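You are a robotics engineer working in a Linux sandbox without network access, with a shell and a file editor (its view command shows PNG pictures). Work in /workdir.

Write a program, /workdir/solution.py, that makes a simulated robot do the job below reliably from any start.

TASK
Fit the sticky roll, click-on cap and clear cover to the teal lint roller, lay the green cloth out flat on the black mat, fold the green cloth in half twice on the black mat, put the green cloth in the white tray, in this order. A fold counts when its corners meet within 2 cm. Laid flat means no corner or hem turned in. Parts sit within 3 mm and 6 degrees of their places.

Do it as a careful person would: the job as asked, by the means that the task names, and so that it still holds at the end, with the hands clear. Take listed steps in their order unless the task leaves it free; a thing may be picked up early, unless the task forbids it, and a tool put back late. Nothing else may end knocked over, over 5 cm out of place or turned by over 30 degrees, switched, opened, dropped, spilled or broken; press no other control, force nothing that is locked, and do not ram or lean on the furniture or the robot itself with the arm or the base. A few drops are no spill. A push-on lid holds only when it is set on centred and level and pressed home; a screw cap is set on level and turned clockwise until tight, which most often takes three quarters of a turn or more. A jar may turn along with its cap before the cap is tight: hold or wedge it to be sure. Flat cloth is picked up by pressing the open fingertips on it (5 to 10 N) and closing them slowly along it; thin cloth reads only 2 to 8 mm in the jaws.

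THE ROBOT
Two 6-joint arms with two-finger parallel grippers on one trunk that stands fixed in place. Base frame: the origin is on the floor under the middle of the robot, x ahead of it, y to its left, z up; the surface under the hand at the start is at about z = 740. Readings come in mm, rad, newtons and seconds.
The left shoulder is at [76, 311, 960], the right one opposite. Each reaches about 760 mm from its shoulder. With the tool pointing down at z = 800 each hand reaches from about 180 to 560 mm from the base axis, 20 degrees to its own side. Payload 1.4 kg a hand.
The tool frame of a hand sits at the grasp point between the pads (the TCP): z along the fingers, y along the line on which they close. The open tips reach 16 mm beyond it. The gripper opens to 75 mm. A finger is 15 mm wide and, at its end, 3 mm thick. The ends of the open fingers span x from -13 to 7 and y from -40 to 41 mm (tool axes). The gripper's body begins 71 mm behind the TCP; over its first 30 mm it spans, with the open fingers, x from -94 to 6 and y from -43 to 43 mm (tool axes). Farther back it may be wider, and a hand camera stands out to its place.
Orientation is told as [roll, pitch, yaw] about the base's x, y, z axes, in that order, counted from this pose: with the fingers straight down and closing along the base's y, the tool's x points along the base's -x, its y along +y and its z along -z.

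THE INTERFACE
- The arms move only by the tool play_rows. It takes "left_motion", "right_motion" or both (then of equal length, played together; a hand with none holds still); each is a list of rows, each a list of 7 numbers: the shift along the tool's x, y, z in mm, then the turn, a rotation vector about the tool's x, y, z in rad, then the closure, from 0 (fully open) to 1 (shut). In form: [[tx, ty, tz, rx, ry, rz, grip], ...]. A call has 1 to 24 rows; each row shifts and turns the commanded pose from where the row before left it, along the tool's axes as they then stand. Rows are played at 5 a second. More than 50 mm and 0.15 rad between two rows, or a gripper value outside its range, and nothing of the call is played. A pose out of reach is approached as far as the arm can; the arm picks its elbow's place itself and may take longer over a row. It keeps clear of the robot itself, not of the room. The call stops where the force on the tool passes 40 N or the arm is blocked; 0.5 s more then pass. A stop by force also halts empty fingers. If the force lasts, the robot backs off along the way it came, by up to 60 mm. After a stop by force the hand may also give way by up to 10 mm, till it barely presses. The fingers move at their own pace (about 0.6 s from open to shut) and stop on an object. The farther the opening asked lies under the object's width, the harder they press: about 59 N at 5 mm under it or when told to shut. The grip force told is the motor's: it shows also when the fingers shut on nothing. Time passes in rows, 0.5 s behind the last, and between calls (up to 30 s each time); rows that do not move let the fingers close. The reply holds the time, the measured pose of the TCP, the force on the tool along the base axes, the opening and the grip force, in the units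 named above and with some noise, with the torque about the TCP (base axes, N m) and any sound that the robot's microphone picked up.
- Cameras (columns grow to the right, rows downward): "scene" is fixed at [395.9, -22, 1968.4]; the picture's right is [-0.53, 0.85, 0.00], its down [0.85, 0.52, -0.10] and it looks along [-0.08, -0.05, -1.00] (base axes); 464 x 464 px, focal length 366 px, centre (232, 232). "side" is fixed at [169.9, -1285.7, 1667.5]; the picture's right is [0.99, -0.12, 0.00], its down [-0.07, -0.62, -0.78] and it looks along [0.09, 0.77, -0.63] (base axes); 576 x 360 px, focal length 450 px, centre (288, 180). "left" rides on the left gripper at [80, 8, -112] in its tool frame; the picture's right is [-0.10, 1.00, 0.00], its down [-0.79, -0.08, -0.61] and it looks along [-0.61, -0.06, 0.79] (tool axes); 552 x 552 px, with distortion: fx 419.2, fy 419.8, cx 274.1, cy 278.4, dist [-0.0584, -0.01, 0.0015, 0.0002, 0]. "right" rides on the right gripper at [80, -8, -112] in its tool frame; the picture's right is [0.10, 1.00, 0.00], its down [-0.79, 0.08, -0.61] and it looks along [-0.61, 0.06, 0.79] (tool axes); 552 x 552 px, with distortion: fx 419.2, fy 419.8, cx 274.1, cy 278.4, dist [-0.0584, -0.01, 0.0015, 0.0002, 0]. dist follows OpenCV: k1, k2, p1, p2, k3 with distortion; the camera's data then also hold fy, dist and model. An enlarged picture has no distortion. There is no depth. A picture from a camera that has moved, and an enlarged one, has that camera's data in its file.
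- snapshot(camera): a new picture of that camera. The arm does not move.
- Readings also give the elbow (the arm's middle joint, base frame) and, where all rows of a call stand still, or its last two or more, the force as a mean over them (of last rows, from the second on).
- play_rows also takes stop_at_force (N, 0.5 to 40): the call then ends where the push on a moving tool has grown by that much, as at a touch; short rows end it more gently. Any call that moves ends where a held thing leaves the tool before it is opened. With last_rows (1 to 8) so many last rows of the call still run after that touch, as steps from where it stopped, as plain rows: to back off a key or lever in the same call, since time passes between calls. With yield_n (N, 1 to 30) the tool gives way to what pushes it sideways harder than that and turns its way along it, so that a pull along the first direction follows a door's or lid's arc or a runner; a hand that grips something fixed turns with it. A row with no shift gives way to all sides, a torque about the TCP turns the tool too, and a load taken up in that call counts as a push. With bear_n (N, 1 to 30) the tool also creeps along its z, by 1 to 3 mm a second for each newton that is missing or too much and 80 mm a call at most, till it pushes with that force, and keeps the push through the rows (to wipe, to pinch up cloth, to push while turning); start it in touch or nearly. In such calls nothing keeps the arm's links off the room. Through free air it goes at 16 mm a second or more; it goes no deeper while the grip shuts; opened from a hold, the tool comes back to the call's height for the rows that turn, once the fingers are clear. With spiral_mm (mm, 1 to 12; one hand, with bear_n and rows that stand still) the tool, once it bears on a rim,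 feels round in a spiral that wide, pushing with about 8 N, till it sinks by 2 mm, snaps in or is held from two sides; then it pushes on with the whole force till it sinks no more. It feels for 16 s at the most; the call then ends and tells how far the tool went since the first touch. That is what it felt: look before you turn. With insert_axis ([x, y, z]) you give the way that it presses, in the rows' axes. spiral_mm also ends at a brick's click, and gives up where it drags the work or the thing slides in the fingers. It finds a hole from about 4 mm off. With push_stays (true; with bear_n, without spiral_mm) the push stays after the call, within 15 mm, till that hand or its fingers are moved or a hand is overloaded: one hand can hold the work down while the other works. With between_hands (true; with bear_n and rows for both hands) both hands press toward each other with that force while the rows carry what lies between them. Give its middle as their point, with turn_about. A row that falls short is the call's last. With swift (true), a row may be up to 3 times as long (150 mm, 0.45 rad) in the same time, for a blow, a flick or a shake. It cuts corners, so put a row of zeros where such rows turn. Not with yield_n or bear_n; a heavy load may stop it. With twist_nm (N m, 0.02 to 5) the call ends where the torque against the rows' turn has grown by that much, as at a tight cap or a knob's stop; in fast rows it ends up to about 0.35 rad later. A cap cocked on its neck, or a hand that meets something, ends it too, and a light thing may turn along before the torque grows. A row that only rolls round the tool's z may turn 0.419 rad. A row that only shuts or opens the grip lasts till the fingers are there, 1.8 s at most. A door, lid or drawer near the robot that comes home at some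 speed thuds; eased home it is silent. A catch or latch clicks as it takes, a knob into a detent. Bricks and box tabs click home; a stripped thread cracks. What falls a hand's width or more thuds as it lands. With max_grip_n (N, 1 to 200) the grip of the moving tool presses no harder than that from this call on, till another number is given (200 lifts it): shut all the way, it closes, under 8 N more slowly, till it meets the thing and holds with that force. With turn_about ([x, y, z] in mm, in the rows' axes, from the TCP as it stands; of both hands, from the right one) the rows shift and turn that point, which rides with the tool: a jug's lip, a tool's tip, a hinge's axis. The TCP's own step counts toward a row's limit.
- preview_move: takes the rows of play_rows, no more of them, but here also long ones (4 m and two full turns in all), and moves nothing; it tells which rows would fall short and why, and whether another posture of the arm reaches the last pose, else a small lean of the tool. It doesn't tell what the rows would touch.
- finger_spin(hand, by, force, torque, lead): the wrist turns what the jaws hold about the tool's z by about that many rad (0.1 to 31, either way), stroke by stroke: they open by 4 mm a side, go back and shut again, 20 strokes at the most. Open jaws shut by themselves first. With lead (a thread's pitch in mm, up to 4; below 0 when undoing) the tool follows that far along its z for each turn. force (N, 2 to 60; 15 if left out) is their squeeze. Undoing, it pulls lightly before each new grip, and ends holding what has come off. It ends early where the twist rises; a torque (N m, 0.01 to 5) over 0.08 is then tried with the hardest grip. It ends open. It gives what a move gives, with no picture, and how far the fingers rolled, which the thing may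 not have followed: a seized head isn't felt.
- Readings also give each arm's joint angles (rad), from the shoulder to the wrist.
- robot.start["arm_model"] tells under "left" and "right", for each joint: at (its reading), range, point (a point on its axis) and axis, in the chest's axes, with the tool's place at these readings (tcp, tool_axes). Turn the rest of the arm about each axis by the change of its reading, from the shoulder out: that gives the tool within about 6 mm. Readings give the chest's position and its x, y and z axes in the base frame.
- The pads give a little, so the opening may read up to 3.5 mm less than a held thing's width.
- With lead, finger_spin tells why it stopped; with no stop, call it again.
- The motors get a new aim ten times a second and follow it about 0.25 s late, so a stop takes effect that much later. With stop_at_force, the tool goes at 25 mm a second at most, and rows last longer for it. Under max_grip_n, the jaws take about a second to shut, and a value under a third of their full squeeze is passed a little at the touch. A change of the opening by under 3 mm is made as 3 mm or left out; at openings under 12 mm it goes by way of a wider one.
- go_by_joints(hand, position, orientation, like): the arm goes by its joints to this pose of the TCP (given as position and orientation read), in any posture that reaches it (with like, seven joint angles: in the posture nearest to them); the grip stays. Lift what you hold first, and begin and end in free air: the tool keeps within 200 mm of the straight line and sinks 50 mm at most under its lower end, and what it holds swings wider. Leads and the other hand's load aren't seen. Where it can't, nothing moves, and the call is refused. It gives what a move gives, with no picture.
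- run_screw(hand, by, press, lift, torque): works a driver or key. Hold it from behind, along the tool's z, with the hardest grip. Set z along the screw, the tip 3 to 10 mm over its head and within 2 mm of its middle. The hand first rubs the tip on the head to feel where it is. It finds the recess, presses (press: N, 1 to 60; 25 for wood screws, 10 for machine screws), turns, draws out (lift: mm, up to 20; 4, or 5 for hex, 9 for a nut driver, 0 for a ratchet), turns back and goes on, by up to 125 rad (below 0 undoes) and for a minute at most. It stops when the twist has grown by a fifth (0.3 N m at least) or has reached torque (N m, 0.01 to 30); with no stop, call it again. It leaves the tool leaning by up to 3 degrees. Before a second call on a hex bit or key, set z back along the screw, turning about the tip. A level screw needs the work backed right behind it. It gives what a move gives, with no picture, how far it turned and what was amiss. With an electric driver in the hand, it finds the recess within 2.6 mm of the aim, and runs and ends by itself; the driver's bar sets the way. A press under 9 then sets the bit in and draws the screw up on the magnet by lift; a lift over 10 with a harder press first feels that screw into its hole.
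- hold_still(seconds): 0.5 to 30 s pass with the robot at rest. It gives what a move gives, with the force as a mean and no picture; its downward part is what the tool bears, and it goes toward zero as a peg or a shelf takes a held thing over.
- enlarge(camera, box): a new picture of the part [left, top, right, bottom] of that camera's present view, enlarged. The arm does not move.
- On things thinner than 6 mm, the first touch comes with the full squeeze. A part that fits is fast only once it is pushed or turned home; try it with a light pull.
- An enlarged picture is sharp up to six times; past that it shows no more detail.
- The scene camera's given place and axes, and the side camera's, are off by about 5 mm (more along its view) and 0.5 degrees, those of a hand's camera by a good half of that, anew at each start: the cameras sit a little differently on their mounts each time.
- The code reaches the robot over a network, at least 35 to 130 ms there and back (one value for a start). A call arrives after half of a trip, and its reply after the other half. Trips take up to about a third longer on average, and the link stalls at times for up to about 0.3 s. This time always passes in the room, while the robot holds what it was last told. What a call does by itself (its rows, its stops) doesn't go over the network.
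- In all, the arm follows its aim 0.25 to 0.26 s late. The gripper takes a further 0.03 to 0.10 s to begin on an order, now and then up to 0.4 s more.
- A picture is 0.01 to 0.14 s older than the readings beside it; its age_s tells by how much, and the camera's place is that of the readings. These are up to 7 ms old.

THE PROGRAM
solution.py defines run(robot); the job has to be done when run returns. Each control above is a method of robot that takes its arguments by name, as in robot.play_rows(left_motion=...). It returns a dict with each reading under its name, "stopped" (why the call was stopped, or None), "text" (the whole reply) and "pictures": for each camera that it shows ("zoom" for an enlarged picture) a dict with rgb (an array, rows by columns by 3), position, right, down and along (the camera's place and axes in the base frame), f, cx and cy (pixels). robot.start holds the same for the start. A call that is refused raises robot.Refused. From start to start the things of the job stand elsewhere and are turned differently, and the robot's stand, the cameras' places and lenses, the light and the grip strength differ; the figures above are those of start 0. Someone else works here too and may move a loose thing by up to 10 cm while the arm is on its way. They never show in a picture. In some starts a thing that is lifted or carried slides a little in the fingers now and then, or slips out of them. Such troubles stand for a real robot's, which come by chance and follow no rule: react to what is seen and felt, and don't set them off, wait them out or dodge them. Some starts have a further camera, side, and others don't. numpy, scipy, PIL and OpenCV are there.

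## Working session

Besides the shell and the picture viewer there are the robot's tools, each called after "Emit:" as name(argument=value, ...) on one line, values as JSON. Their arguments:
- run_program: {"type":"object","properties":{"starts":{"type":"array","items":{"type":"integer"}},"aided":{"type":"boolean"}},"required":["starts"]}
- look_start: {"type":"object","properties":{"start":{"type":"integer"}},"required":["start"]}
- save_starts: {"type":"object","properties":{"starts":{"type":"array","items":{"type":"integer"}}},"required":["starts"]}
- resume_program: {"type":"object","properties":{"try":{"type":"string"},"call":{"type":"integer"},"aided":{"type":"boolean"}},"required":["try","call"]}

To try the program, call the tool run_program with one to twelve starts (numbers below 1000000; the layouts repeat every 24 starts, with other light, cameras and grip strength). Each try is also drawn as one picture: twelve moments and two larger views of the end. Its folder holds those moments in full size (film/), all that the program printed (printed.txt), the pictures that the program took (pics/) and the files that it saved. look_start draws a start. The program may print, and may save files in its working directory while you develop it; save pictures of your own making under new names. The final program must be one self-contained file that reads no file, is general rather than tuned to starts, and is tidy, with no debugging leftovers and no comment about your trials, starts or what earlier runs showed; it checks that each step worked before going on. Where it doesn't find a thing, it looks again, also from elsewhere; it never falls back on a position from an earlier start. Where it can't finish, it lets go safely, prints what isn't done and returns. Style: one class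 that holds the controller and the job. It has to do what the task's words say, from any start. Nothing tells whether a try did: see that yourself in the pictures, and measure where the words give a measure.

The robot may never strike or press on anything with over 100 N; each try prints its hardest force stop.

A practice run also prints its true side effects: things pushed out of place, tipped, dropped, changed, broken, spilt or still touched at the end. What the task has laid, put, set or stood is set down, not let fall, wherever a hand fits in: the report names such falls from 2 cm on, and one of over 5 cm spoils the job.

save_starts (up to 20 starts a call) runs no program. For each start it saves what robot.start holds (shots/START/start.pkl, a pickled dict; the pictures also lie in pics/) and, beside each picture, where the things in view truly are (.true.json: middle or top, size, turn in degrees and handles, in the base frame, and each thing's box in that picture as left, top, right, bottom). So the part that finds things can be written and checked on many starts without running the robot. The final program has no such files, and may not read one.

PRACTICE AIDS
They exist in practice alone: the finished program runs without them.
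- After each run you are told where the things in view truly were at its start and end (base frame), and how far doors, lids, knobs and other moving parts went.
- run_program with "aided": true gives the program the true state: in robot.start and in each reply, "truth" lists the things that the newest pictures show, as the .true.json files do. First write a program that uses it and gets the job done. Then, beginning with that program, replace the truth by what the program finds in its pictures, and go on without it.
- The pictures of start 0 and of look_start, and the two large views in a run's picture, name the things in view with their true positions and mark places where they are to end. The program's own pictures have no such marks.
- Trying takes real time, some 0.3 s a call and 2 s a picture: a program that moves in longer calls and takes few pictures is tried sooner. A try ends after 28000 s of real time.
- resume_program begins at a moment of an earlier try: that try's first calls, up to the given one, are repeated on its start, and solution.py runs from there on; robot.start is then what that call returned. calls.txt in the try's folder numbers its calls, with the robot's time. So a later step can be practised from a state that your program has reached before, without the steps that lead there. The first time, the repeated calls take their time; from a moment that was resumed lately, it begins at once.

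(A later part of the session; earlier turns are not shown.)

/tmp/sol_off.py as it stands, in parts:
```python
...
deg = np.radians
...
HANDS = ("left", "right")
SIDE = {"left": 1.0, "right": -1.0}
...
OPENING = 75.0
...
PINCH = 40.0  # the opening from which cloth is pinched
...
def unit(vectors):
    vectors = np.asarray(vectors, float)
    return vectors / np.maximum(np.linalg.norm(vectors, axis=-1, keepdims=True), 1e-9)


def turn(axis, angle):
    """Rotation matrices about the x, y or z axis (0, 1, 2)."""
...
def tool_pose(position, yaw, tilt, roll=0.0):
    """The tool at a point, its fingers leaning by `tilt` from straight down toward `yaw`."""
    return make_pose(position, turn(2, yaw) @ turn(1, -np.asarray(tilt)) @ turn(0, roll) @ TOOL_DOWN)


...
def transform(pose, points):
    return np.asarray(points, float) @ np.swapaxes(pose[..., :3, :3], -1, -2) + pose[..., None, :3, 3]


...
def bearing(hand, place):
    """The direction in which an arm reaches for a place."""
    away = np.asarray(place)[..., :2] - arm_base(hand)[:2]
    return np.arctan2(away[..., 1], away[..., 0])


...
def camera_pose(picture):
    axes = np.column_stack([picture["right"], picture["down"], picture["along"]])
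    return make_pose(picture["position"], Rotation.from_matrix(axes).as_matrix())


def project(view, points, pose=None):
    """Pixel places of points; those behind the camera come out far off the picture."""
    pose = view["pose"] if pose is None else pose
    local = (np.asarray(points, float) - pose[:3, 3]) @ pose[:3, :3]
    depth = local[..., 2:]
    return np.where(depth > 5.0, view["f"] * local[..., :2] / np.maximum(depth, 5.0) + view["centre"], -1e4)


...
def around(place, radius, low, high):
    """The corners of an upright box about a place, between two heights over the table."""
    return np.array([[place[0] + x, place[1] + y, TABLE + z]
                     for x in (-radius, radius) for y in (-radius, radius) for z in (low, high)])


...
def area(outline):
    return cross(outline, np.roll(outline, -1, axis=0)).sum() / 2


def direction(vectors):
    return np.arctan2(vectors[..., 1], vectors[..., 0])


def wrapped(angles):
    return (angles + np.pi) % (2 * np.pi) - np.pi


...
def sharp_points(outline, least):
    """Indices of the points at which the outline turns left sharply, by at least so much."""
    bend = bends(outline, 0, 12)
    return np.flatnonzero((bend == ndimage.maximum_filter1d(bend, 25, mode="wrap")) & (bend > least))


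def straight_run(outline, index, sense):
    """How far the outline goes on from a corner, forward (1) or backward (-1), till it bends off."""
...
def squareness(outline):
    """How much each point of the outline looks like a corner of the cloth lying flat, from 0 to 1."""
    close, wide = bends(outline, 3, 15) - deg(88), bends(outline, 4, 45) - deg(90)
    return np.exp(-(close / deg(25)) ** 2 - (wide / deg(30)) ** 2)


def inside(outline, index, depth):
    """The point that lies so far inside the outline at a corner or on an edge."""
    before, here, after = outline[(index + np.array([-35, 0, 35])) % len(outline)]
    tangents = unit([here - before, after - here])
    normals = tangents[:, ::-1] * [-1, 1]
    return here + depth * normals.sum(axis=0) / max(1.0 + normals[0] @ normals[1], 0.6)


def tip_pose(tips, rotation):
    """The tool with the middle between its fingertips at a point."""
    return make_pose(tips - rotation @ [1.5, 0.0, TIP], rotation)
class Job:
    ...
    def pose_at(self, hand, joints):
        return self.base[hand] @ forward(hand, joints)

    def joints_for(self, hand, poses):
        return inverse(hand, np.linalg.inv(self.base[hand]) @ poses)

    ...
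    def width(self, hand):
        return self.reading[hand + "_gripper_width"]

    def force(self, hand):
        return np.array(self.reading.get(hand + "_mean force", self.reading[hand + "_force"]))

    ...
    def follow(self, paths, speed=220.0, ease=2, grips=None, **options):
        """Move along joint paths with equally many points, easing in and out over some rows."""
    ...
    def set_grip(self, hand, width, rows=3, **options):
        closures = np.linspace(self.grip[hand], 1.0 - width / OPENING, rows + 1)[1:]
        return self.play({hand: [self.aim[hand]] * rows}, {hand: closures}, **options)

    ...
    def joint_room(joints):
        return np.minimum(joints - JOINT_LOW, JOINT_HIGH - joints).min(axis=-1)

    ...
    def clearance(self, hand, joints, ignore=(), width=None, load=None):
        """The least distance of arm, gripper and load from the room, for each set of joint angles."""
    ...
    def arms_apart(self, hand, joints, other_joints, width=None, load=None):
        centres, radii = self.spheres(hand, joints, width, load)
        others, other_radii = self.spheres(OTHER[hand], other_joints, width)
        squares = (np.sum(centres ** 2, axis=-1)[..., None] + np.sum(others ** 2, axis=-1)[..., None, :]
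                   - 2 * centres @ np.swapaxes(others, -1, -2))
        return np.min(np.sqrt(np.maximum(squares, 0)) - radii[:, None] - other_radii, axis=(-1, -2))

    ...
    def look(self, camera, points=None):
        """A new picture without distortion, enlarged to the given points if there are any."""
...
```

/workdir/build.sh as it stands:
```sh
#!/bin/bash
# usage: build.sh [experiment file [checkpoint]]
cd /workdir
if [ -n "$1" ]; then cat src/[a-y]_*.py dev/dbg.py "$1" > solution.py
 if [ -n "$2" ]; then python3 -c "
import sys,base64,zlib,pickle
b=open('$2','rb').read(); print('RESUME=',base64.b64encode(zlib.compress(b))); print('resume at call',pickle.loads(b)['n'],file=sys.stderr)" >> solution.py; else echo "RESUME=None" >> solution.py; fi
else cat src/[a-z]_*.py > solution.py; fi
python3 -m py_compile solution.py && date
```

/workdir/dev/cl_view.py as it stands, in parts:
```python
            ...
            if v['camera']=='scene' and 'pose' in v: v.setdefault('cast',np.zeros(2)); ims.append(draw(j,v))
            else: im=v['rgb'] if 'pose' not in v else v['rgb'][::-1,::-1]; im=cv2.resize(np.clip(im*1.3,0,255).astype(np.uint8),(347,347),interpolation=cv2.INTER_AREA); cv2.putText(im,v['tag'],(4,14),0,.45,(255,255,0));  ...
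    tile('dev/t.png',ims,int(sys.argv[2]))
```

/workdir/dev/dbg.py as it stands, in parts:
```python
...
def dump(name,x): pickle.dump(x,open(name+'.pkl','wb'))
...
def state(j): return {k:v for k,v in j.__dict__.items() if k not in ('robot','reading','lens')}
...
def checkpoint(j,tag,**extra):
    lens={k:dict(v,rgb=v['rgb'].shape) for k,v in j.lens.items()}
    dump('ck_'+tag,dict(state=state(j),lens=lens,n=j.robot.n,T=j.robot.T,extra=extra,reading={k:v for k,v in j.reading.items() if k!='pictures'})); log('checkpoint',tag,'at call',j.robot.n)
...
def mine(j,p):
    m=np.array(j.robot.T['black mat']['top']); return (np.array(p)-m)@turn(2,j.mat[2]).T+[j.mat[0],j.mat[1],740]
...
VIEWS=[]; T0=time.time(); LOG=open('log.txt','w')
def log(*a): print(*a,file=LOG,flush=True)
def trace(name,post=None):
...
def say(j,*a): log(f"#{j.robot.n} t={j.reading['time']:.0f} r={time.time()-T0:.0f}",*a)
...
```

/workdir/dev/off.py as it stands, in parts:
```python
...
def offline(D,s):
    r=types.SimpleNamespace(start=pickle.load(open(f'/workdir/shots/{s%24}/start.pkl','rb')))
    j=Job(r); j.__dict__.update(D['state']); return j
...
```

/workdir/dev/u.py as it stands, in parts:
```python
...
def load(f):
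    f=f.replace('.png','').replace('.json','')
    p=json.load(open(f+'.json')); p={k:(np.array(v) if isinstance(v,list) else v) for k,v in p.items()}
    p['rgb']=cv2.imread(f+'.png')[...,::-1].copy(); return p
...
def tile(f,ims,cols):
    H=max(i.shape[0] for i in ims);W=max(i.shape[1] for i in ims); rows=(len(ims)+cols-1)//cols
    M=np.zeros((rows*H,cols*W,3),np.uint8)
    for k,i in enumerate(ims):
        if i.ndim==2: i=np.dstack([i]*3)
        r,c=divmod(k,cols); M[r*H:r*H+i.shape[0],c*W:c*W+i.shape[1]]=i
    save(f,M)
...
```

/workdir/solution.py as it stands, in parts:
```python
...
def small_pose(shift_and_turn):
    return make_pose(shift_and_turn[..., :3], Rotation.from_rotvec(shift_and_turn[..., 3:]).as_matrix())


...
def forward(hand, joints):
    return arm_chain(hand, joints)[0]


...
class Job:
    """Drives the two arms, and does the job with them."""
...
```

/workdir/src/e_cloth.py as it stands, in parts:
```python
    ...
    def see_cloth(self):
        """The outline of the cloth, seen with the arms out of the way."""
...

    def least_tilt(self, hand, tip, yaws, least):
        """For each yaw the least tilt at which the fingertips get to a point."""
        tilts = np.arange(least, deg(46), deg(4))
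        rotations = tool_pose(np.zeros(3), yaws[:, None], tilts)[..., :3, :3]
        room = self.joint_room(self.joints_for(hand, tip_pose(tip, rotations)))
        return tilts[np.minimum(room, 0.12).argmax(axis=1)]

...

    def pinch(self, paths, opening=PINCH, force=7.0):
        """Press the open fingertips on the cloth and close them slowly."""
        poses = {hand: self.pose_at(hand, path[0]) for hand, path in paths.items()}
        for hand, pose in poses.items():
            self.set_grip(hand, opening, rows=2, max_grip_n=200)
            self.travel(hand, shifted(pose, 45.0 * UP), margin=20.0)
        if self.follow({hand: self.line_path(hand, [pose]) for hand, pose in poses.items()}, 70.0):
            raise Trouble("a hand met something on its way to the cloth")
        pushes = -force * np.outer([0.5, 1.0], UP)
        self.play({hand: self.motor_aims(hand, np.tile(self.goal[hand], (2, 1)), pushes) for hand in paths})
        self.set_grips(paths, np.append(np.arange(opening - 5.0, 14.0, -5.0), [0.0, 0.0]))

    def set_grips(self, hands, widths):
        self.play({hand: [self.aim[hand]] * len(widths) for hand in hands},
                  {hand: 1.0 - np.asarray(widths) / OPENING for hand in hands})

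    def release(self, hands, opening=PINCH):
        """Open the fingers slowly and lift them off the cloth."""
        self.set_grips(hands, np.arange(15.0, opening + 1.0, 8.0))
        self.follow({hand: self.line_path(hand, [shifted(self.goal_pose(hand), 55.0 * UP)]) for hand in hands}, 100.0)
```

View /workdir/dev/t.png

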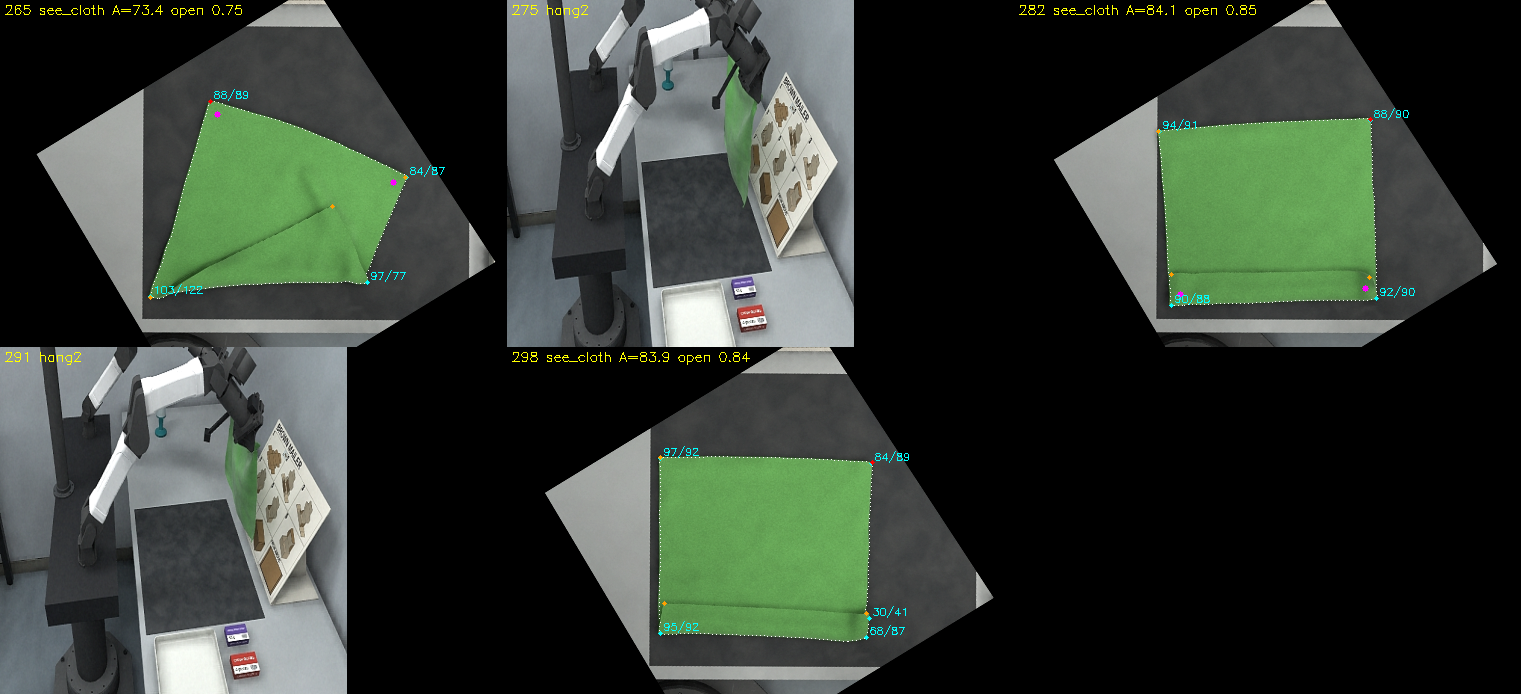

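```bash
cd /workdir && tail -36 runs/021_start0/calls.txt | head -20 | tr '\n' ';'; python3 - <<'E'
import sys; sys.path.insert(0,'dev')
from off import *
D=pickle.load(open('runs/021_start0/data.pkl','rb')); j=offline(D,0)
print()
for h in HANDS:
  for yc in (-125,0):
    for x in (250,300,350,505,555,605):
        p=np.array([x,yc+SIDE[h]*140,742.]); out=[]
        for yaw in range(-150,151,15):
            T=np.arange(-28,50,4); R=tool_pose(np.zeros(3),deg(yaw),deg(T))[...,:3,:3]; q=j.joints_for(h,tip_pose(p,R)); j.mat[0]=525
            ok=(j.joint_room(q)>0.06)&(j.clearance(h,q,('table','cloth','arm'),40)>10)
            out.append('%3d'%T[ok][np.abs(T[ok]).argmin()] if ok.any() else '  .')
        print(f'{h:5s} {yc:4d} {x}',' '.join(out))
print(' '*14,' '.join('%3d'%(y%1000 if y>=0 else -y) for y in range(-150,151,15)))
E
```

```text
263 465.7 s enlarge;264 465.9 s enlarge;265 466.8 s enlarge;266 468.7 s play_rows;267 472.3 s play_rows;268 475.6 s play_rows;269 476.7 s play_rows;270 480.4 s play_rows;271 482.2 s play_rows;272 483.2 s play_rows;273 500.9 s play_rows;274 506.0 s play_rows;275 506.1 s enlarge;276 510.7 s play_rows;277 512.4 s play_rows;278 514.0 s play_rows;279 519.0 s play_rows;280 522.5 s play_rows;281 522.6 s enlarge;282 523.0 s enlarge;
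left  -125 250  20  20  12   0   0   0   0  -4  -8 -12 -12 -12  -8  -4   0   .   .   .   .   .   .
left  -125 300   0   0   0   0   0   0   0   0   0   0   0   0   0   0   0 -28   .   .   .   .   .
left  -125 350   0   0   0   0   0   0   0   0   0   0   0   0   0   0   0 -12   .   .   .   .   .
left  -125 505  -8   0   0   8  12  12  12  12  12  12  12  12  12   8   0   0   .   .   .   .   .
left  -125 555 -28   .   .   .  28  24  20  20  20  20  20  24  32   .   .   .   .   .   .   .   .
left  -125 605   .   .   .   .   .  40  32  32  32  32  32  36   .   .   .   .   .   .   .   .   .
left     0 250   .  20  12   0   0   0   0  -4  -8 -12 -12 -12  -8  -4   0   0 -20   .   .   .   .
left     0 300   0   0   0   0   0   0   0   0   0   0   0   0   0   0   0   0 -12   .   .   .   .
left     0 350  -8   0   0   0   0   0   0   0   0   0   0   0   0   0   0   0  -4   .   .   .   .
left     0 505   .   0   0   0   0   0   0   0   0   0   0   0   0   0   0   0   0   .   .   .   .
left     0 555   .  -8   0   0   4   8   8   8   8   8   8   8   8   4   0   0   0   .   .   .   .
left     0 605   . -16   .   .   .  28  24  20  20  20  20  20  24  28   .   .   .   .   .   .   .
right -125 250   .   .   .   0   0   0   0  -4  -8 -12 -12 -12  -8  -4   0   0   0   0  12   .   .
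right -125 300   .   . -12   0   0   0   0   0   0   0   0   0   0   0   0   0   0   0   0 -12   .
right -125 350   .   . -16   0   0   0   0   0   0   0   0   0   0   0   0   0   0   0   0 -20   .
right -125 505   .   .   .   0   0   0   0   0   0   0   0   0   0   0   0   0   0   0   0   .   .
right -125 555   .   .   .   0   0   0   0   0   0   4   4   4   4   0   0   0   0   0  -4   .   .
right -125 605   .   .   .   0   .  24  16  16  16  16  16  16  16  16  16  20   .  -8  -8   .   .
right    0 250   .   .   .   . -20   0   0  -4  -8 -12 -12 -12  -8  -4   0   0   0   0  12  20   .
right    0 300   .   .   .   . -12   0   0   0   0   0   0   0   0   0   0   0   0   0   0   0   0
right    0 350   .   .   .   .  -4   0   0   0   0   0   0   0   0   0   0   0   0   0   0   0  -8
right    0 505   .   .   .   .   0   0   0   0   0   0   0   0   0   0   0   0   0   0   0   0   .
right    0 555   .   .   .   .   0   0   0   4   8   8   8   8   8   8   8   4   4   0   0  -8   .
right    0 605   .   .   .   .   .   .   .  28  24  20  20  20  20  20  20  28   .   .   . -20   .
               150 135 120 105  90  75  60  45  30  15   0  15  30  45  60  75  90 105 120 135 150
```

```bash
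cd /workdir && python3 - <<'E'
p='/workdir/src/e_cloth.py'; s=open(p).read()
old=s[s.index('    def least_tilt'):s.index('    def pinch')]
new='''    def least_tilt(self, hand, tip, yaws, wanted):
        """For each yaw the tilt nearest to a wanted one at which the fingertips get to a point."""
        tilts = deg(np.arange(-12, 46, 4))
        joints = self.joints_for(hand, tip_pose(tip, tool_pose(np.zeros(3), yaws[:, None], tilts)[..., :3, :3]))
        return tilts[(np.minimum(self.joint_room(joints), 0.1) - 0.01 * np.abs(tilts - wanted)).argmax(axis=1)]

    def carry_paths(self, hand, tips, yaws, tilts):
        """Joint angles that take the fingertips through points, leaning outward where the reach needs it."""
        out = bearing(hand, tips)
        upright = turn(2, -out) @ tool_pose(np.zeros(3), yaws, tilts)[..., :3, :3]

        def joints(leans):
            return self.joints_for(hand, tip_pose(tips, turn(2, out) @ turn(1, -leans) @ upright))

        leans = deg(np.arange(0, 76, 5))
        needed = leans[np.minimum(self.joint_room(joints(leans[:, None, None])), 0.07).argmax(axis=0)]
        needed[:, 1:-1] = ndimage.uniform_filter1d(ndimage.maximum_filter1d(needed, 3), 3)[:, 1:-1]
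        return joints(needed)

    def carry_options(self, hand, tips, progress, turns):
        """Ways to pinch at the first of these points and to carry along them, as (cost, joint path), best first.

        `turns` lists the yaws at both ends that may be used, each pair with its cost.
        """
        first, last, costs = np.tile(turns, (2, 1)).T
        wanted = np.repeat(deg([4, 24]), len(turns))[:, None]
        low, high = self.least_tilt(hand, tips[0], first, wanted), self.least_tilt(hand, tips[-1], last, wanted)
        paths = self.carry_paths(hand, tips, first[:, None] + np.outer(last - first, progress),
                                 low[:, None] + np.outer(high - low, progress))
        usable = ((np.abs(self.pose_at(hand, paths[:, 0])[:, 2, 1]) < 0.02) & (self.joint_room(paths).min(axis=1) > 0.02)
                  & (np.abs(np.diff(paths, axis=1)).max(axis=(1, 2)) < 0.8))
        paths, costs = paths[usable], (costs + 0.4 * (np.abs(low) + np.abs(high)))[usable]
        gaps = self.clearance(hand, paths, ("table", "cloth", "arm"), PINCH).min(axis=1)
        costs = costs + np.maximum(0.0, 25.0 - gaps) / 30.0
        return [(costs[i], paths[i]) for i in np.argsort(costs) if gaps[i] > 10.0]

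    def plan_carry(self, tips, progress, turns):
        """The best joint paths for one hand or both, with their cost, or None."""
        options = [self.carry_options(hand, tips[hand], progress, turns[hand])[:10] for hand in tips]
        for pair in sorted(itertools.product(*options), key=lambda pair: sum(cost for cost, _ in pair)):
            paths = {hand: path for hand, (_, path) in zip(tips, pair)}
            if len(paths) == 1 or self.arms_apart("left", paths["left"][::2], paths["right"][::2], PINCH).min() > 22.0:
                return sum(cost for cost, _ in pair), paths
        return None

'''
s=s.replace(old,new)
s=s.replace("        self.set_grips(paths, np.append(np.arange(opening - 5.0, 14.0, -5.0), [0.0, 0.0]))","        self.set_grips(paths, [0.0], max_grip_n=50)")
s=s.replace("def set_grips(self, hands, widths):","def set_grips(self, hands, widths, **options):").replace("/ OPENING for hand in hands})","/ OPENING for hand in hands}, **options)")
s=s.replace("""        for hand, pose in poses.items():
            self.set_grip(hand, opening, rows=2, max_grip_n=200)
""","""        self.set_grips(paths, [opening], max_grip_n=200)
        for hand, pose in poses.items():
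""")
s=s.replace("np.arange(15.0, opening + 1.0, 8.0))","[15.0, opening])")
open(p,'w').write(s)
E
cat > dev/clk.py <<'E'
def tipof(j,h): return transform(j.pose(h),[[1.5,0,16]])[0]
def cl(j): t=j.robot.T['green cloth']; return f"{mine(j,t['own_corners']).round().astype(int).tolist()} "+str({k:v for k,v in t.items() if k not in ('name','centre','corners','own_corners')})
def side(j,tag,box=[200,80,420,300]):
    if 'side' not in j.lens: return
    r=j.robot.enlarge(camera='side',box=box); VIEWS.append(dict(camera='side',rgb=r['pictures']['zoom']['rgb'],tag=f'{j.robot.n} {tag}')); say(j,tag,cl(j))
def hand_shot(j,h,tag): j.look(h,transform(j.pose(h),around([0,0],70,-740-20,-740+40))); VIEWS[-1]['tag']=f'{j.robot.n} {tag}'; say(j,tag,cl(j))
trace('see_cloth',lambda j,r: (VIEWS.pop(-2),say(j,'cloth area',round(area(r)),cl(j)),dump('data',dict(state=state(j),v=VIEWS))))
trace('pinch',lambda j,r,p,*a,**k: say(j,'pinched',[(h,j.width(h),tipof(j,h),j.force(h),np.degrees([direction(-j.pose(h)[:3,0]),np.arccos(-j.pose(h)[2,2])])) for h in p]))
def dense(way,n=4):
    way=np.array(way,float); return np.vstack([way[:1]]+[np.linspace(a,b,n+1)[1:] for a,b in zip(way,way[1:])])
def part(P,a,b,n=4): return {h:p[a*n+1:b*n+1] for h,p in P.items()}
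def one_hand(j,o,i,inset=18):
    p=inside(o,i,inset); c=o.mean(0); x=max(j.mat[0]-70,400); y=max(j.mat[1]-170,-250)
    W=dense([[*p,742],[*p,770],[*c,900],[*c,1150],[x,y,1150],[x,y+110,1070],[x,y+400,765],[x,y+420,745]])
    yaws=bearing('left',p)+deg(np.arange(-90,91,15))
    cost,P=j.plan_carry({'left':W},np.linspace(0,1,len(W)),{'left':np.c_[yaws,yaws,np.abs(yaws-bearing('left',p))]})
    VIEWS[-1]['marks']=[p]
    j.pinch(P); j.follow(part(P,0,4),220,4); side(j,'hang'); j.follow(part(P,4,7),180,4); j.release(P)
def turns_for(h,rot,flip):
    psi=-SIDE[h]*deg(np.array([90,75,60,45,105,120]+([] if flip else [30,15,0,-15,-30])))
    end=np.where(flip,np.sign(psi)*np.pi-psi,psi); cost=np.abs(np.abs(psi)-np.pi/2)*(1.5 if flip else .5)
    T=np.c_[psi-rot,end,cost]
    if flip: T=np.vstack([T,np.c_[psi-rot,(end+np.sign(psi)*np.pi/2)/2,cost*1.5]])
    return T
def two_hand(j,a,b,shift=0,opening=40):
    """a before b counterclockwise"""
    best=None
    for pl,pr,flip in ((a,b,False),(b,a,True)):
        d=np.linalg.norm(pl-pr); ang=direction(pl-pr); mid=(pl+pr)/2; yc=np.clip(0,j.mat[1]-72,j.mat[1]+72); xn=max(j.mat[0]-220+28,260); xb=xn+350
        rot=wrapped(np.pi/2-ang)
        if abs(rot)>deg(125): continue
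        H=740+335
        W=dense([[*mid,742,0],[*mid,770,0],[(mid[0]+480)/2,(mid[1]+yc)/2,H,.6],[xb,yc,H,1],[xb-10,yc,H-40,1],[xb-70,yc,H-73,1],[xn+35,yc,757,1],[xn,yc,745,1]])
        off=d/2*np.c_[np.cos(ang+W[:,3]*rot),np.sin(ang+W[:,3]*rot),0*W[:,3]]
        tips={'left':W[:,:3]+off,'right':W[:,:3]-off}; t0=time.process_time()
        r=j.plan_carry(tips,W[:,3],{h:turns_for(h,rot,flip) for h in HANDS})
        log('  option',pl,pr,np.degrees(rot),flip,r and r[0],time.process_time()-t0)
        if r and (best is None or r[0]+.3*abs(rot)<best[0]): best=r[0]+.3*abs(rot),r[1]
    if best is None: return False
    P=best[1]; VIEWS[-1]['marks']=[a,b]
    j.pinch(P,opening); j.follow(part(P,0,3),190,5); side(j,'hang2'); say(j,[(j.width(h),j.force(h)) for h in HANDS]); j.follow(part(P,3,7),170,4); say(j,[tipof(j,h) for h in P]); hand_shot(j,'right','down'); j.release(P,opening); say(j,'released'); return True
def proposals(o,d=14):
    q=squareness(o); idx=sharp_points(o,deg(50)); out=[]
    for i in idx:
        for sense in (1,-1):
            L=straight_run(o,i,sense); e=(i+sense*L)%len(o); near=[k for k in idx if np.linalg.norm(o[k]-o[e])<15 and q[k]>.4 and 295<L<330]
            if near:
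                if sense==1: out.append((q[i]*q[near[0]]+.5,L,inside(o,i,d),inside(o,near[0],d)))
            elif L>135: out.append((q[i]*min(L,300)/300,L,*[inside(o,i,d),inside(o,i+sense*(min(L,280)-36),d)][::sense]))
    return sorted(out,key=lambda x:-x[0])
def box(o):
    c=cv2.boxPoints(cv2.minAreaRect(o.astype(np.float32))); c=c[np.argsort(c[:,0])]; n,f=c[:2],c[2:]
    return n[np.argsort(-n[:,1])],f[np.argsort(-f[:,1])]   # near(left,right), far(left,right)
def snap(o,c): return np.array([np.argmax(o@unit(p-c.mean(0))) for p in c])
def fold1(j,o,d=14,zrel=750,back=0,opening=40):
    c=np.vstack(box(o)); ix=snap(o,c); ni,fi=ix[:2],ix[2:]; tips={}
    for k,h in enumerate(HANDS):
        a,b=inside(o,fi[k],d),inside(o,ni[k],d); b=b+unit(a-b)*back; L=np.linalg.norm(a-b)
        tips[h]=dense([[*a,742],[*a,760],[*(a+(b-a)*.3),742+.33*L],[*(a+(b-a)*.55),742+.38*L],[*(a+(b-a)*.85),742+.2*L],[*b,zrel]])
    rot=wrapped(np.pi/2-direction(c[2]-c[3])); r=j.plan_carry(tips,np.linspace(0,1,21),{h:turns_for(h,rot,True)-[0,rot,0] for h in HANDS}); P=r[1]
    VIEWS[-1]['marks']=[t[i] for t in tips.values() for i in (0,-1)]
    j.pinch(P,opening); j.follow(part(P,0,5),120,3); say(j,[(tipof(j,h),tips[h][-1]) for h in P]); hand_shot(j,'right','folded'); j.release(P,opening)
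E
cat > dev/e1.py <<'E'
@guarded
def run(j):
    o=j.see_cloth(); c=np.vstack(box(o)); ix=snap(o,c)
    two_hand(j,inside(o,ix[3],13),inside(o,ix[2],13),opening=36)
    o=j.see_cloth(); checkpoint(j,'flat')
    if area(o)>93000:
        fold1(j,o,13,opening=36); j.see_cloth(); checkpoint(j,'f1')
E
cat dev/clk.py dev/e1.py > dev/exp_c.py; ./build.sh dev/exp_c.py runs/021_start0/ck_flat.pkl
```

```text
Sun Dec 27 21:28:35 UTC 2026resume at call 298
```

```bash
cd /workdir && cat > dev/dry.py <<'E'
"""Kinematic dry run of solution.py from its embedded checkpoint; scene pictures come from a stored view. usage: dry.py run tag"""
import sys,os,pickle,types,time,numpy as np
os.makedirs('/tmp/dry',exist_ok=True)
D=pickle.load(open(f'/workdir/runs/{sys.argv[1]}/data.pkl','rb')); V=[v for v in D['v'] if any(v['tag'].startswith(a) for a in sys.argv[2:])]
os.chdir('/tmp/dry'); S=types.ModuleType('s'); exec(compile(open('/workdir/solution.py').read(),'/workdir/solution.py','exec'),S.__dict__)
import base64,zlib
C=pickle.loads(zlib.decompress(base64.b64decode(S.RESUME)))
class R:
    Refused=ValueError
    def __init__(s): s.start=dict(C['reading']); s.r=dict(C['reading']); s.P={h:S.forward(h,C['state']['aim'][h]) for h in S.HANDS}
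    def play_rows(s,**k):
        for h in S.HANDS:
            rows=k.get(h+'_motion')
            if rows is None: continue
            assert 0<len(rows)<=24
            for r in rows:
                assert np.linalg.norm(r[:3])<=50 and np.linalg.norm(r[3:6])<=.15 and 0<=r[6]<=1,r
                s.P[h]=s.P[h]@S.small_pose(np.array(r[:6]))
            s.r[h+'_position']=s.P[h][:3,3]; s.r[h+'_orientation']=S.Rotation.from_matrix(s.P[h][:3,:3]@S.TOOL_DOWN).as_euler('xyz'); s.r[h+'_gripper_width']=max(3,75*(1-r[6])); n=len(rows)
        s.r['time']+=.2*n+.5; return dict(s.r,stopped=None,text='')
    def go_by_joints(s,**k): return dict(s.r,stopped=None,text='')
    hold_still=go_by_joints
    def enlarge(s,**k): return dict(s.r,stopped=None,text='',pictures=dict(zoom=dict(rgb=V[0]['rgb'])))
cnt=[0]
def look(j,cam,pts=None):
    v=dict(V[min(cnt[0]//2,len(V)-1)]); cnt[0]+=cam=='scene'; S.VIEWS.append(v); return v
S.Job.look=look; t=time.time(); S.run(R()); print(open('log.txt').read(),'cpu',time.time()-t)
E
python3 dev/dry.py 021_start0 298
```

```text
#298 t=571 r=0 cloth area 83900 [[556, -293, 742], [330, -284, 766], [345, 19, 747], [564, 25, 744]] {'top_z': 766.0, 'lies_open': 0.84}
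  option [550.3  12.3] [ 543.3 -278.7] 1.3743709213659225 True 0.2792526803190927 0.12899126699999997
  #299 play_rows t=571.7: 
  #300 play_rows t=575.0: 
  #301 play_rows t=578.1: 
  #302 play_rows t=581.2: 
  #303 play_rows t=584.1: 
  #304 play_rows t=585.8000000000001: 
  #305 play_rows t=586.7: 
  #306 play_rows t=587.4000000000001: 
#306 t=587 r=1 pinched [('left', 3, array([526.2,  22.5, 698.6]), array([0.9, 0.4, 0.7]), array([-89.4,  25.5])), ('right', 3, array([ 522.5, -274.6,  710.3]), array([ 0.5,  0.1, -1.5]), array([89. ,  6.3]))]
  #307 play_rows t=591.7: 
  #308 enlarge t=591.7: 
#308 t=592 r=1 hang2 [[556, -293, 742], [330, -284, 766], [345, 19, 747], [564, 25, 744]] {'top_z': 766.0, 'lies_open': 0.84}
#308 t=592 r=1 [(3, array([0.9, 0.4, 0.7])), (3, array([ 0.5,  0.1, -1.5]))]
  #309 play_rows t=596.0: 
#309 t=596 r=1 [array([275.5,   9.6, 748. ]), array([ 277.2, -276.4,  746.3])]
#309 t=596 r=1 down [[556, -293, 742], [330, -284, 766], [345, 19, 747], [564, 25, 744]] {'top_z': 766.0, 'lies_open': 0.84}
  #310 play_rows t=596.9: 
  #311 play_rows t=598.4: 
#311 t=598 r=1 released
  #312 play_rows t=601.5: 
  #313 play_rows t=604.4: 
  #314 play_rows t=607.5: 
  #315 play_rows t=610.4: 
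#315 t=610 r=1 cloth area 83900 [[556, -293, 742], [330, -284, 766], [345, 19, 747], [564, 25, 744]] {'top_z': 766.0, 'lies_open': 0.84}
checkpoint flat at call 315
 cpu 1.2533702850341797
```

Emit:
resume_program(try="021_start0", call=298, aided=true)

```text
start 0: the program ran to its end; ended at 618 s after 22 calls; force stops 0; side effects: none; picture: runs/022_start0/film.png
truly, at the start (base frame, mm): teal lint roller middle [488.0, 79.0, 832.0], turned -100.0 degrees; sticky roll middle [644.0, 99.0, 790.0], turned -118.0 degrees; clear cover middle [478.0, 184.0, 800.0], turned -87.0 degrees; click-on cap middle [652.0, 204.0, 746.0], turned 73.0 degrees; green cloth middle [329.0, 167.0, 762.0], its own corners [[237.0, 199.0, 747.0], [329.0, 122.0, 741.0], [275.0, 91.0, 776.0], [427.0, 289.0, 746.0]], 23% lying open; black mat top [475.0, -205.0, 740.0], turned -90.0 degrees; cloth tray top [385.0, -585.0, 744.0], turned -90.0 degrees
truly, at the end (base frame, mm): teal lint roller middle [447.0, 491.0, 832.0], turned -44.0 degrees; clear cover middle [446.0, 490.0, 874.0], turned -27.0 degrees; green cloth middle [413.0, -132.0, 743.0], its own corners [[266.0, -291.0, 752.0], [514.0, -293.0, 742.0], [511.0, 23.0, 742.0], [261.0, 22.0, 753.0]], 89% lying open; black mat top [475.0, -205.0, 740.0], turned -90.0 degrees; cloth tray top [385.0, -585.0, 744.0], turned -90.0 degrees; white tray middle [385.0, -585.0, 752.0], turned -90.0 degrees
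```

```bash
cd /workdir; cat runs/022_start0/log.txt; tail -36 runs/022_start0/calls.txt | tr '\n' ';'; python3 dev/cl_view.py 022_start0 3
```

```text
#300 t=571 r=182 cloth area 83922 [[556, -293, 742], [330, -284, 766], [345, 19, 747], [564, 25, 744]] {'top_z': 766.0, 'lies_open': 0.84}
  option [550.1  12.5] [ 543.5 -278.5] 1.290851630081981 True 0.2792526803190927 0.12925806599999978
#308 t=592 r=210 pinched [('left', 2.3, array([543.9,   9.8, 740.8]), array([-1.6,  1.2,  9.1]), array([-90.7,  29. ])), ('right', 3.0, array([ 534.1, -277.9,  739.4]), array([1.2, 0.6, 9.9]), array([89.1,  4. ]))]
#310 t=597 r=226 hang2 [[626, -293, 1074], [608, -293, 787], [615, 18, 784], [626, 19, 1069]] {'top_z': 1083.0, 'lies_open': 0.09}
#310 t=597 r=226 [(2.3, array([-1.6,  2.3, -1.2])), (3.0, array([-4.1, -0.9, -1.7]))]
#311 t=601 r=242 [array([284.8,   6.5, 750.1]), array([ 284.6, -276.8,  746.2])]
#312 t=601 r=243 down [[285, -290, 752], [508, -294, 742], [507, 23, 742], [287, 18, 752]] {'top_z': 765.0, 'lies_open': 0.82}
#314 t=605 r=252 released
#320 t=617 r=267 cloth area 88732 [[260, -290, 752], [508, -294, 742], [507, 23, 742], [257, 23, 753]] {'top_z': 757.0, 'lies_open': 0.89}
checkpoint flat at call 320
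285 534.3 s play_rows;286 537.6 s play_rows;287 539.5 s play_rows;288 540.5 s play_rows;289 549.1 s play_rows;290 554.8 s play_rows;291 554.9 s enlarge;292 559.8 s play_rows;293 561.2 s play_rows;294 562.8 s play_rows;295 567.7 s play_rows;296 571.0 s play_rows;297 571.1 s enlarge;298 571.5 s enlarge;299 571.6 s enlarge;300 572.8 s enlarge;301 574.8 s play_rows;302 578.1 s play_rows;303 581.3 s play_rows;304 584.5 s play_rows;305 587.5 s play_rows;306 589.4 s play_rows;307 590.6 s play_rows;308 592.4 s play_rows;309 596.9 s play_rows;310 597.0 s enlarge;311 601.4 s play_rows;312 601.5 s enlarge;313 603.0 s play_rows;314 604.6 s play_rows;315 607.9 s play_rows;316 610.9 s play_rows;317 614.2 s play_rows;318 617.2 s play_rows;319 617.3 s enlarge;320 617.8 s enlarge;
```

View /workdir/dev/t.png

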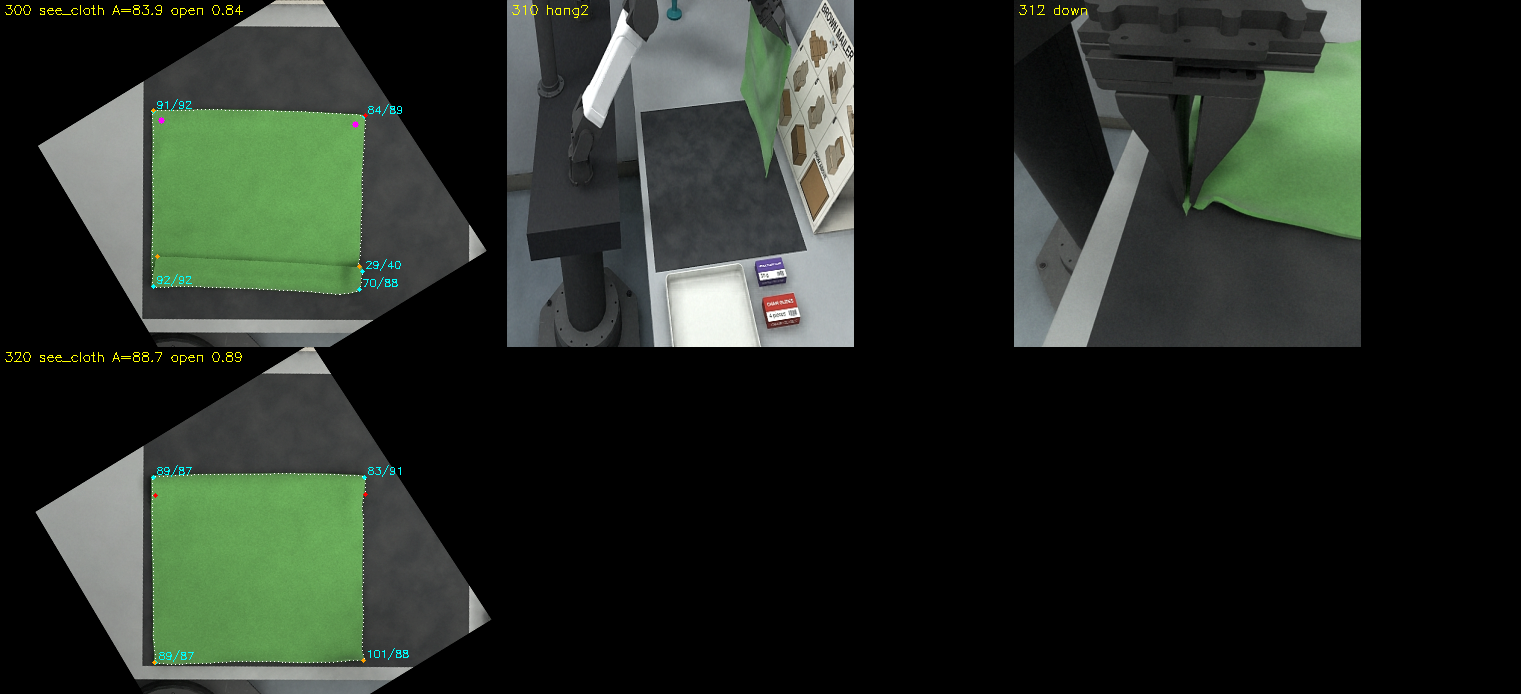

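```bash
cd /workdir && ls runs/022_start0/film; python3 - <<'E'
import sys; sys.path.insert(0,'dev')
from off import *
ims=[]
for r in ('021','022'):
    D=pickle.load(open(f'runs/{r}_start0/data.pkl','rb'))
    for v in D['v']:
        if 'hang' in v['tag']: print(v['rgb'].shape); ims.append(cv2.resize(np.clip(v['rgb']*1.3,0,255).astype(np.uint8),(576,576),interpolation=cv2.INTER_CUBIC))
tile('dev/t.png',ims,3)
E
```

```text
00_465s.png
01_465s.png
02_501s.png
03_501s.png
04_533s.png
05_533s.png
06_563s.png
07_563s.png
08_592s.png
09_592s.png
10_618s.png
11_618s.png
(360, 576, 3)
(360, 576, 3)
(360, 576, 3)
```

View /workdir/dev/t.png

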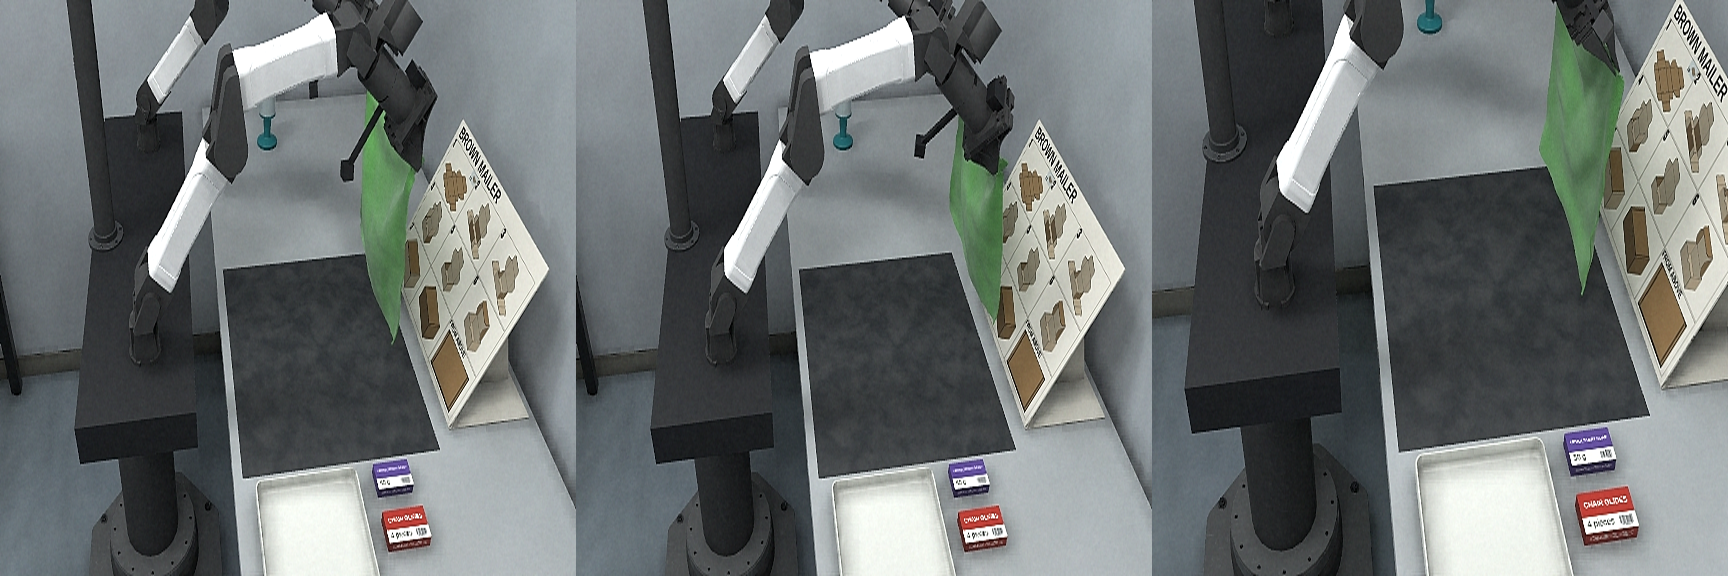

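```bash
cd /workdir && cat >> dev/clk.py <<'E'
def side_at(j,tag,p,half=45):
    L=j.lens['side']; u=project(dict(pose=camera_pose(L),f=L['f'],centre=np.array([L['cx'],L['cy']])),np.array(p,float)); side(j,tag,[int(u[0]-half*1.6),int(u[1]-half),int(u[0]+half*1.6),int(u[1]+half)])
E
cat > dev/e1.py <<'E'
@guarded
def run(j):
    o=j.see_cloth(); c=np.vstack(box(o)); ix=snap(o,c); pl,pr=inside(o,ix[0],13),inside(o,ix[1],13)
    d=np.linalg.norm(pl-pr); mid=(pl+pr)/2; yc=-133; xn=283; xb=xn+380; H=1075
    W=dense([[*mid,742],[*mid,770],[(mid[0]+480)/2,yc,H],[xb,yc,H],[xb,yc,1040],[xb-25,yc,1030],[xb-50,yc,1020],[xb-75,yc,1010],[xb-100,yc,995],[xb-130,yc,970],[xn+35,yc,757],[xn,yc,745]])
    off=np.array([0,d/2,0]); P=j.plan_carry({'left':W+off,'right':W-off},np.linspace(0,1,len(W)),{h:turns_for(h,0,False) for h in HANDS})[1]
    j.pinch(P,36); j.follow(part(P,0,3),190,5); checkpoint(j,'hang',P=P); side_at(j,'hang',[600,-290,780])
    for k in range(3,9):
        j.follow(part(P,k,k+1),100,2); side_at(j,'s%d'%k,[600,-290,780]); log('     ',[tipof(j,h) for h in P])
    j.follow(part(P,9,11),170,3); side_at(j,'down',[560,-290,780]); j.release(P,36)
    o=j.see_cloth(); checkpoint(j,'flat')
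    if area(o)>93000:
        fold1(j,o,13,opening=36); j.see_cloth(); checkpoint(j,'f1')
E
sed -i 's/im=cv2.resize(np.clip(im\*1.3,0,255).astype(np.uint8),(347,347),interpolation=cv2.INTER_AREA)/im=cv2.resize(np.clip(im*1.3,0,255).astype(np.uint8),(347,347) if "pose" in v else (507,317),interpolation=cv2.INTER_AREA)/' dev/cl_view.py
sed -i "s/def enlarge(s,\*\*k): return dict(s.r,stopped=None,text=''/def enlarge(s,**k): return dict(s.r,stopped=None,text='time'/; s/return dict(s.r,stopped=None,text='')/return dict(s.r,stopped=None,text='time')/" dev/dry.py
cat dev/clk.py dev/e1.py > dev/exp_c.py; ./build.sh dev/exp_c.py runs/022_start0/ck_flat.pkl;  python3 dev/dry.py 022_start0 320 | tail -5
```

```text
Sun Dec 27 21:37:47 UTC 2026
      [array([527.4,   7.8, 973.4]), array([ 529. , -272.5,  973.1])]
#344 t=649 r=1 down [[260, -290, 752], [508, -294, 742], [507, 23, 742], [257, 23, 753]] {'top_z': 757.0, 'lies_open': 0.89}
#350 t=663 r=1 cloth area 88732 [[260, -290, 752], [508, -294, 742], [507, 23, 742], [257, 23, 753]] {'top_z': 757.0, 'lies_open': 0.89}
checkpoint flat at call 350
 cpu 1.3327274322509766resume at call 320
```

Emit:
resume_program(try="022_start0", call=320, aided=true)

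```text
start 0: the program ran to its end; ended at 712 s after 52 calls; force stops 0; side effects: none; picture: runs/023_start0/film.png
truly, at the start (base frame, mm): teal lint roller middle [488.0, 79.0, 832.0], turned -100.0 degrees; sticky roll middle [644.0, 99.0, 790.0], turned -118.0 degrees; clear cover middle [478.0, 184.0, 800.0], turned -87.0 degrees; click-on cap middle [652.0, 204.0, 746.0], turned 73.0 degrees; green cloth middle [329.0, 167.0, 762.0], its own corners [[237.0, 199.0, 747.0], [329.0, 122.0, 741.0], [275.0, 91.0, 776.0], [427.0, 289.0, 746.0]], 23% lying open; black mat top [475.0, -205.0, 740.0], turned -90.0 degrees; cloth tray top [385.0, -585.0, 744.0], turned -90.0 degrees
truly, at the end (base frame, mm): teal lint roller middle [447.0, 491.0, 832.0], turned -44.0 degrees; clear cover middle [446.0, 490.0, 874.0], turned -27.0 degrees; green cloth middle [349.0, -130.0, 745.0], its own corners [[284.0, -283.0, 742.0], [261.0, -290.0, 751.0], [254.0, 18.0, 751.0], [308.0, 34.0, 742.0]], 53% lying open; black mat top [475.0, -205.0, 740.0], turned -90.0 degrees; cloth tray top [385.0, -585.0, 744.0], turned -90.0 degrees; white tray middle [385.0, -585.0, 752.0], turned -90.0 degrees
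```

```bash
cd /workdir; cat runs/023_start0/log.txt; python3 dev/cl_view.py 023_start0 3
```

```text
#322 t=617 r=76 cloth area 88745 [[260, -290, 752], [508, -294, 742], [507, 23, 742], [257, 23, 753]] {'top_z': 757.0, 'lies_open': 0.89}
#330 t=637 r=103 pinched [('left', 2.3, array([270. ,   9.9, 740.7]), array([0. , 0.2, 8.3]), array([-90.8,   3.6])), ('right', 2.3, array([ 269.5, -275.7,  740.1]), array([0.5, 0.2, 6.6]), array([90.5,  3.8]))]
checkpoint hang at call 331
#332 t=642 r=116 hang [[656, -289, 1081], [645, -293, 774], [696, 16, 777], [654, 19, 1074]] {'top_z': 1084.0, 'lies_open': 0.09}
#334 t=644 r=119 s3 [[654, -291, 1046], [659, -288, 742], [695, 20, 744], [655, 20, 1041]] {'top_z': 1049.0, 'lies_open': 0.11}
      [array([ 662.9,    8.9, 1036.9]), array([ 661.6, -277.1, 1037.3])]
#336 t=645 r=123 s4 [[632, -292, 1039], [660, -287, 742], [687, 18, 742], [632, 17, 1034]] {'top_z': 1042.0, 'lies_open': 0.18}
      [array([ 639.5,    6.9, 1028.7]), array([ 638.9, -279.1, 1029.4])]
#338 t=647 r=127 s5 [[611, -289, 1023], [662, -284, 742], [686, 18, 742], [609, 19, 1019]] {'top_z': 1026.0, 'lies_open': 0.23}
      [array([ 615.5,    8.9, 1012.9]), array([ 616.3, -275.4, 1013.9])]
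#340 t=648 r=131 s6 [[584, -290, 1017], [648, -288, 742], [676, 21, 742], [586, 21, 1019]] {'top_z': 1023.0, 'lies_open': 0.27}
      [array([ 591.9,    9.8, 1012. ]), array([ 589.3, -276.2, 1006.4])]
#342 t=650 r=137 s7 [[560, -290, 1002], [648, -291, 742], [667, 19, 742], [561, 20, 1005]] {'top_z': 1008.0, 'lies_open': 0.33}
      [array([565.8,   9.6, 997.1]), array([ 564. , -275.8,  991.3])]
#344 t=652 r=142 s8 [[533, -288, 983], [650, -292, 742], [657, 19, 742], [530, 20, 977]] {'top_z': 986.0, 'lies_open': 0.41}
      [array([535. ,   9.9, 968.6]), array([ 535.5, -273.4,  971.4])]
#346 t=655 r=154 down [[287, -288, 758], [590, -291, 742], [585, 26, 742], [284, 20, 759]] {'top_z': 760.0, 'lies_open': 0.98}
#354 t=671 r=170 cloth area 98993 [[276, -289, 749], [590, -291, 742], [585, 26, 742], [272, 23, 746]] {'top_z': 751.0, 'lies_open': 1.0}
checkpoint flat at call 354
#362 t=690 r=191 pinched [('left', 3.0, array([569.6,   8.8, 741.5]), array([-0.9,  1.1,  8.8]), array([-89.5,  41.1])), ('right', 3.0, array([ 569.7, -275.1,  739.2]), array([0.3, 0.3, 8.7]), array([90.7,  4.3]))]
#363 t=695 r=203 [(array([290.2,   6.8, 754.7]), array([286.1,   8. , 750. ])), (array([ 289.1, -274.5,  748.5]), array([ 288.7, -275.4,  750. ]))]
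#364 t=695 r=204 folded [[278, -282, 747], [290, -291, 752], [292, 18, 758], [304, 35, 742]] {'top_z': 765.0, 'lies_open': 0.45}
#372 t=711 r=221 cloth area 53083 [[278, -282, 742], [255, -289, 751], [250, 19, 751], [304, 35, 742]] {'top_z': 762.0, 'lies_open': 0.53}
checkpoint f1 at call 372
```

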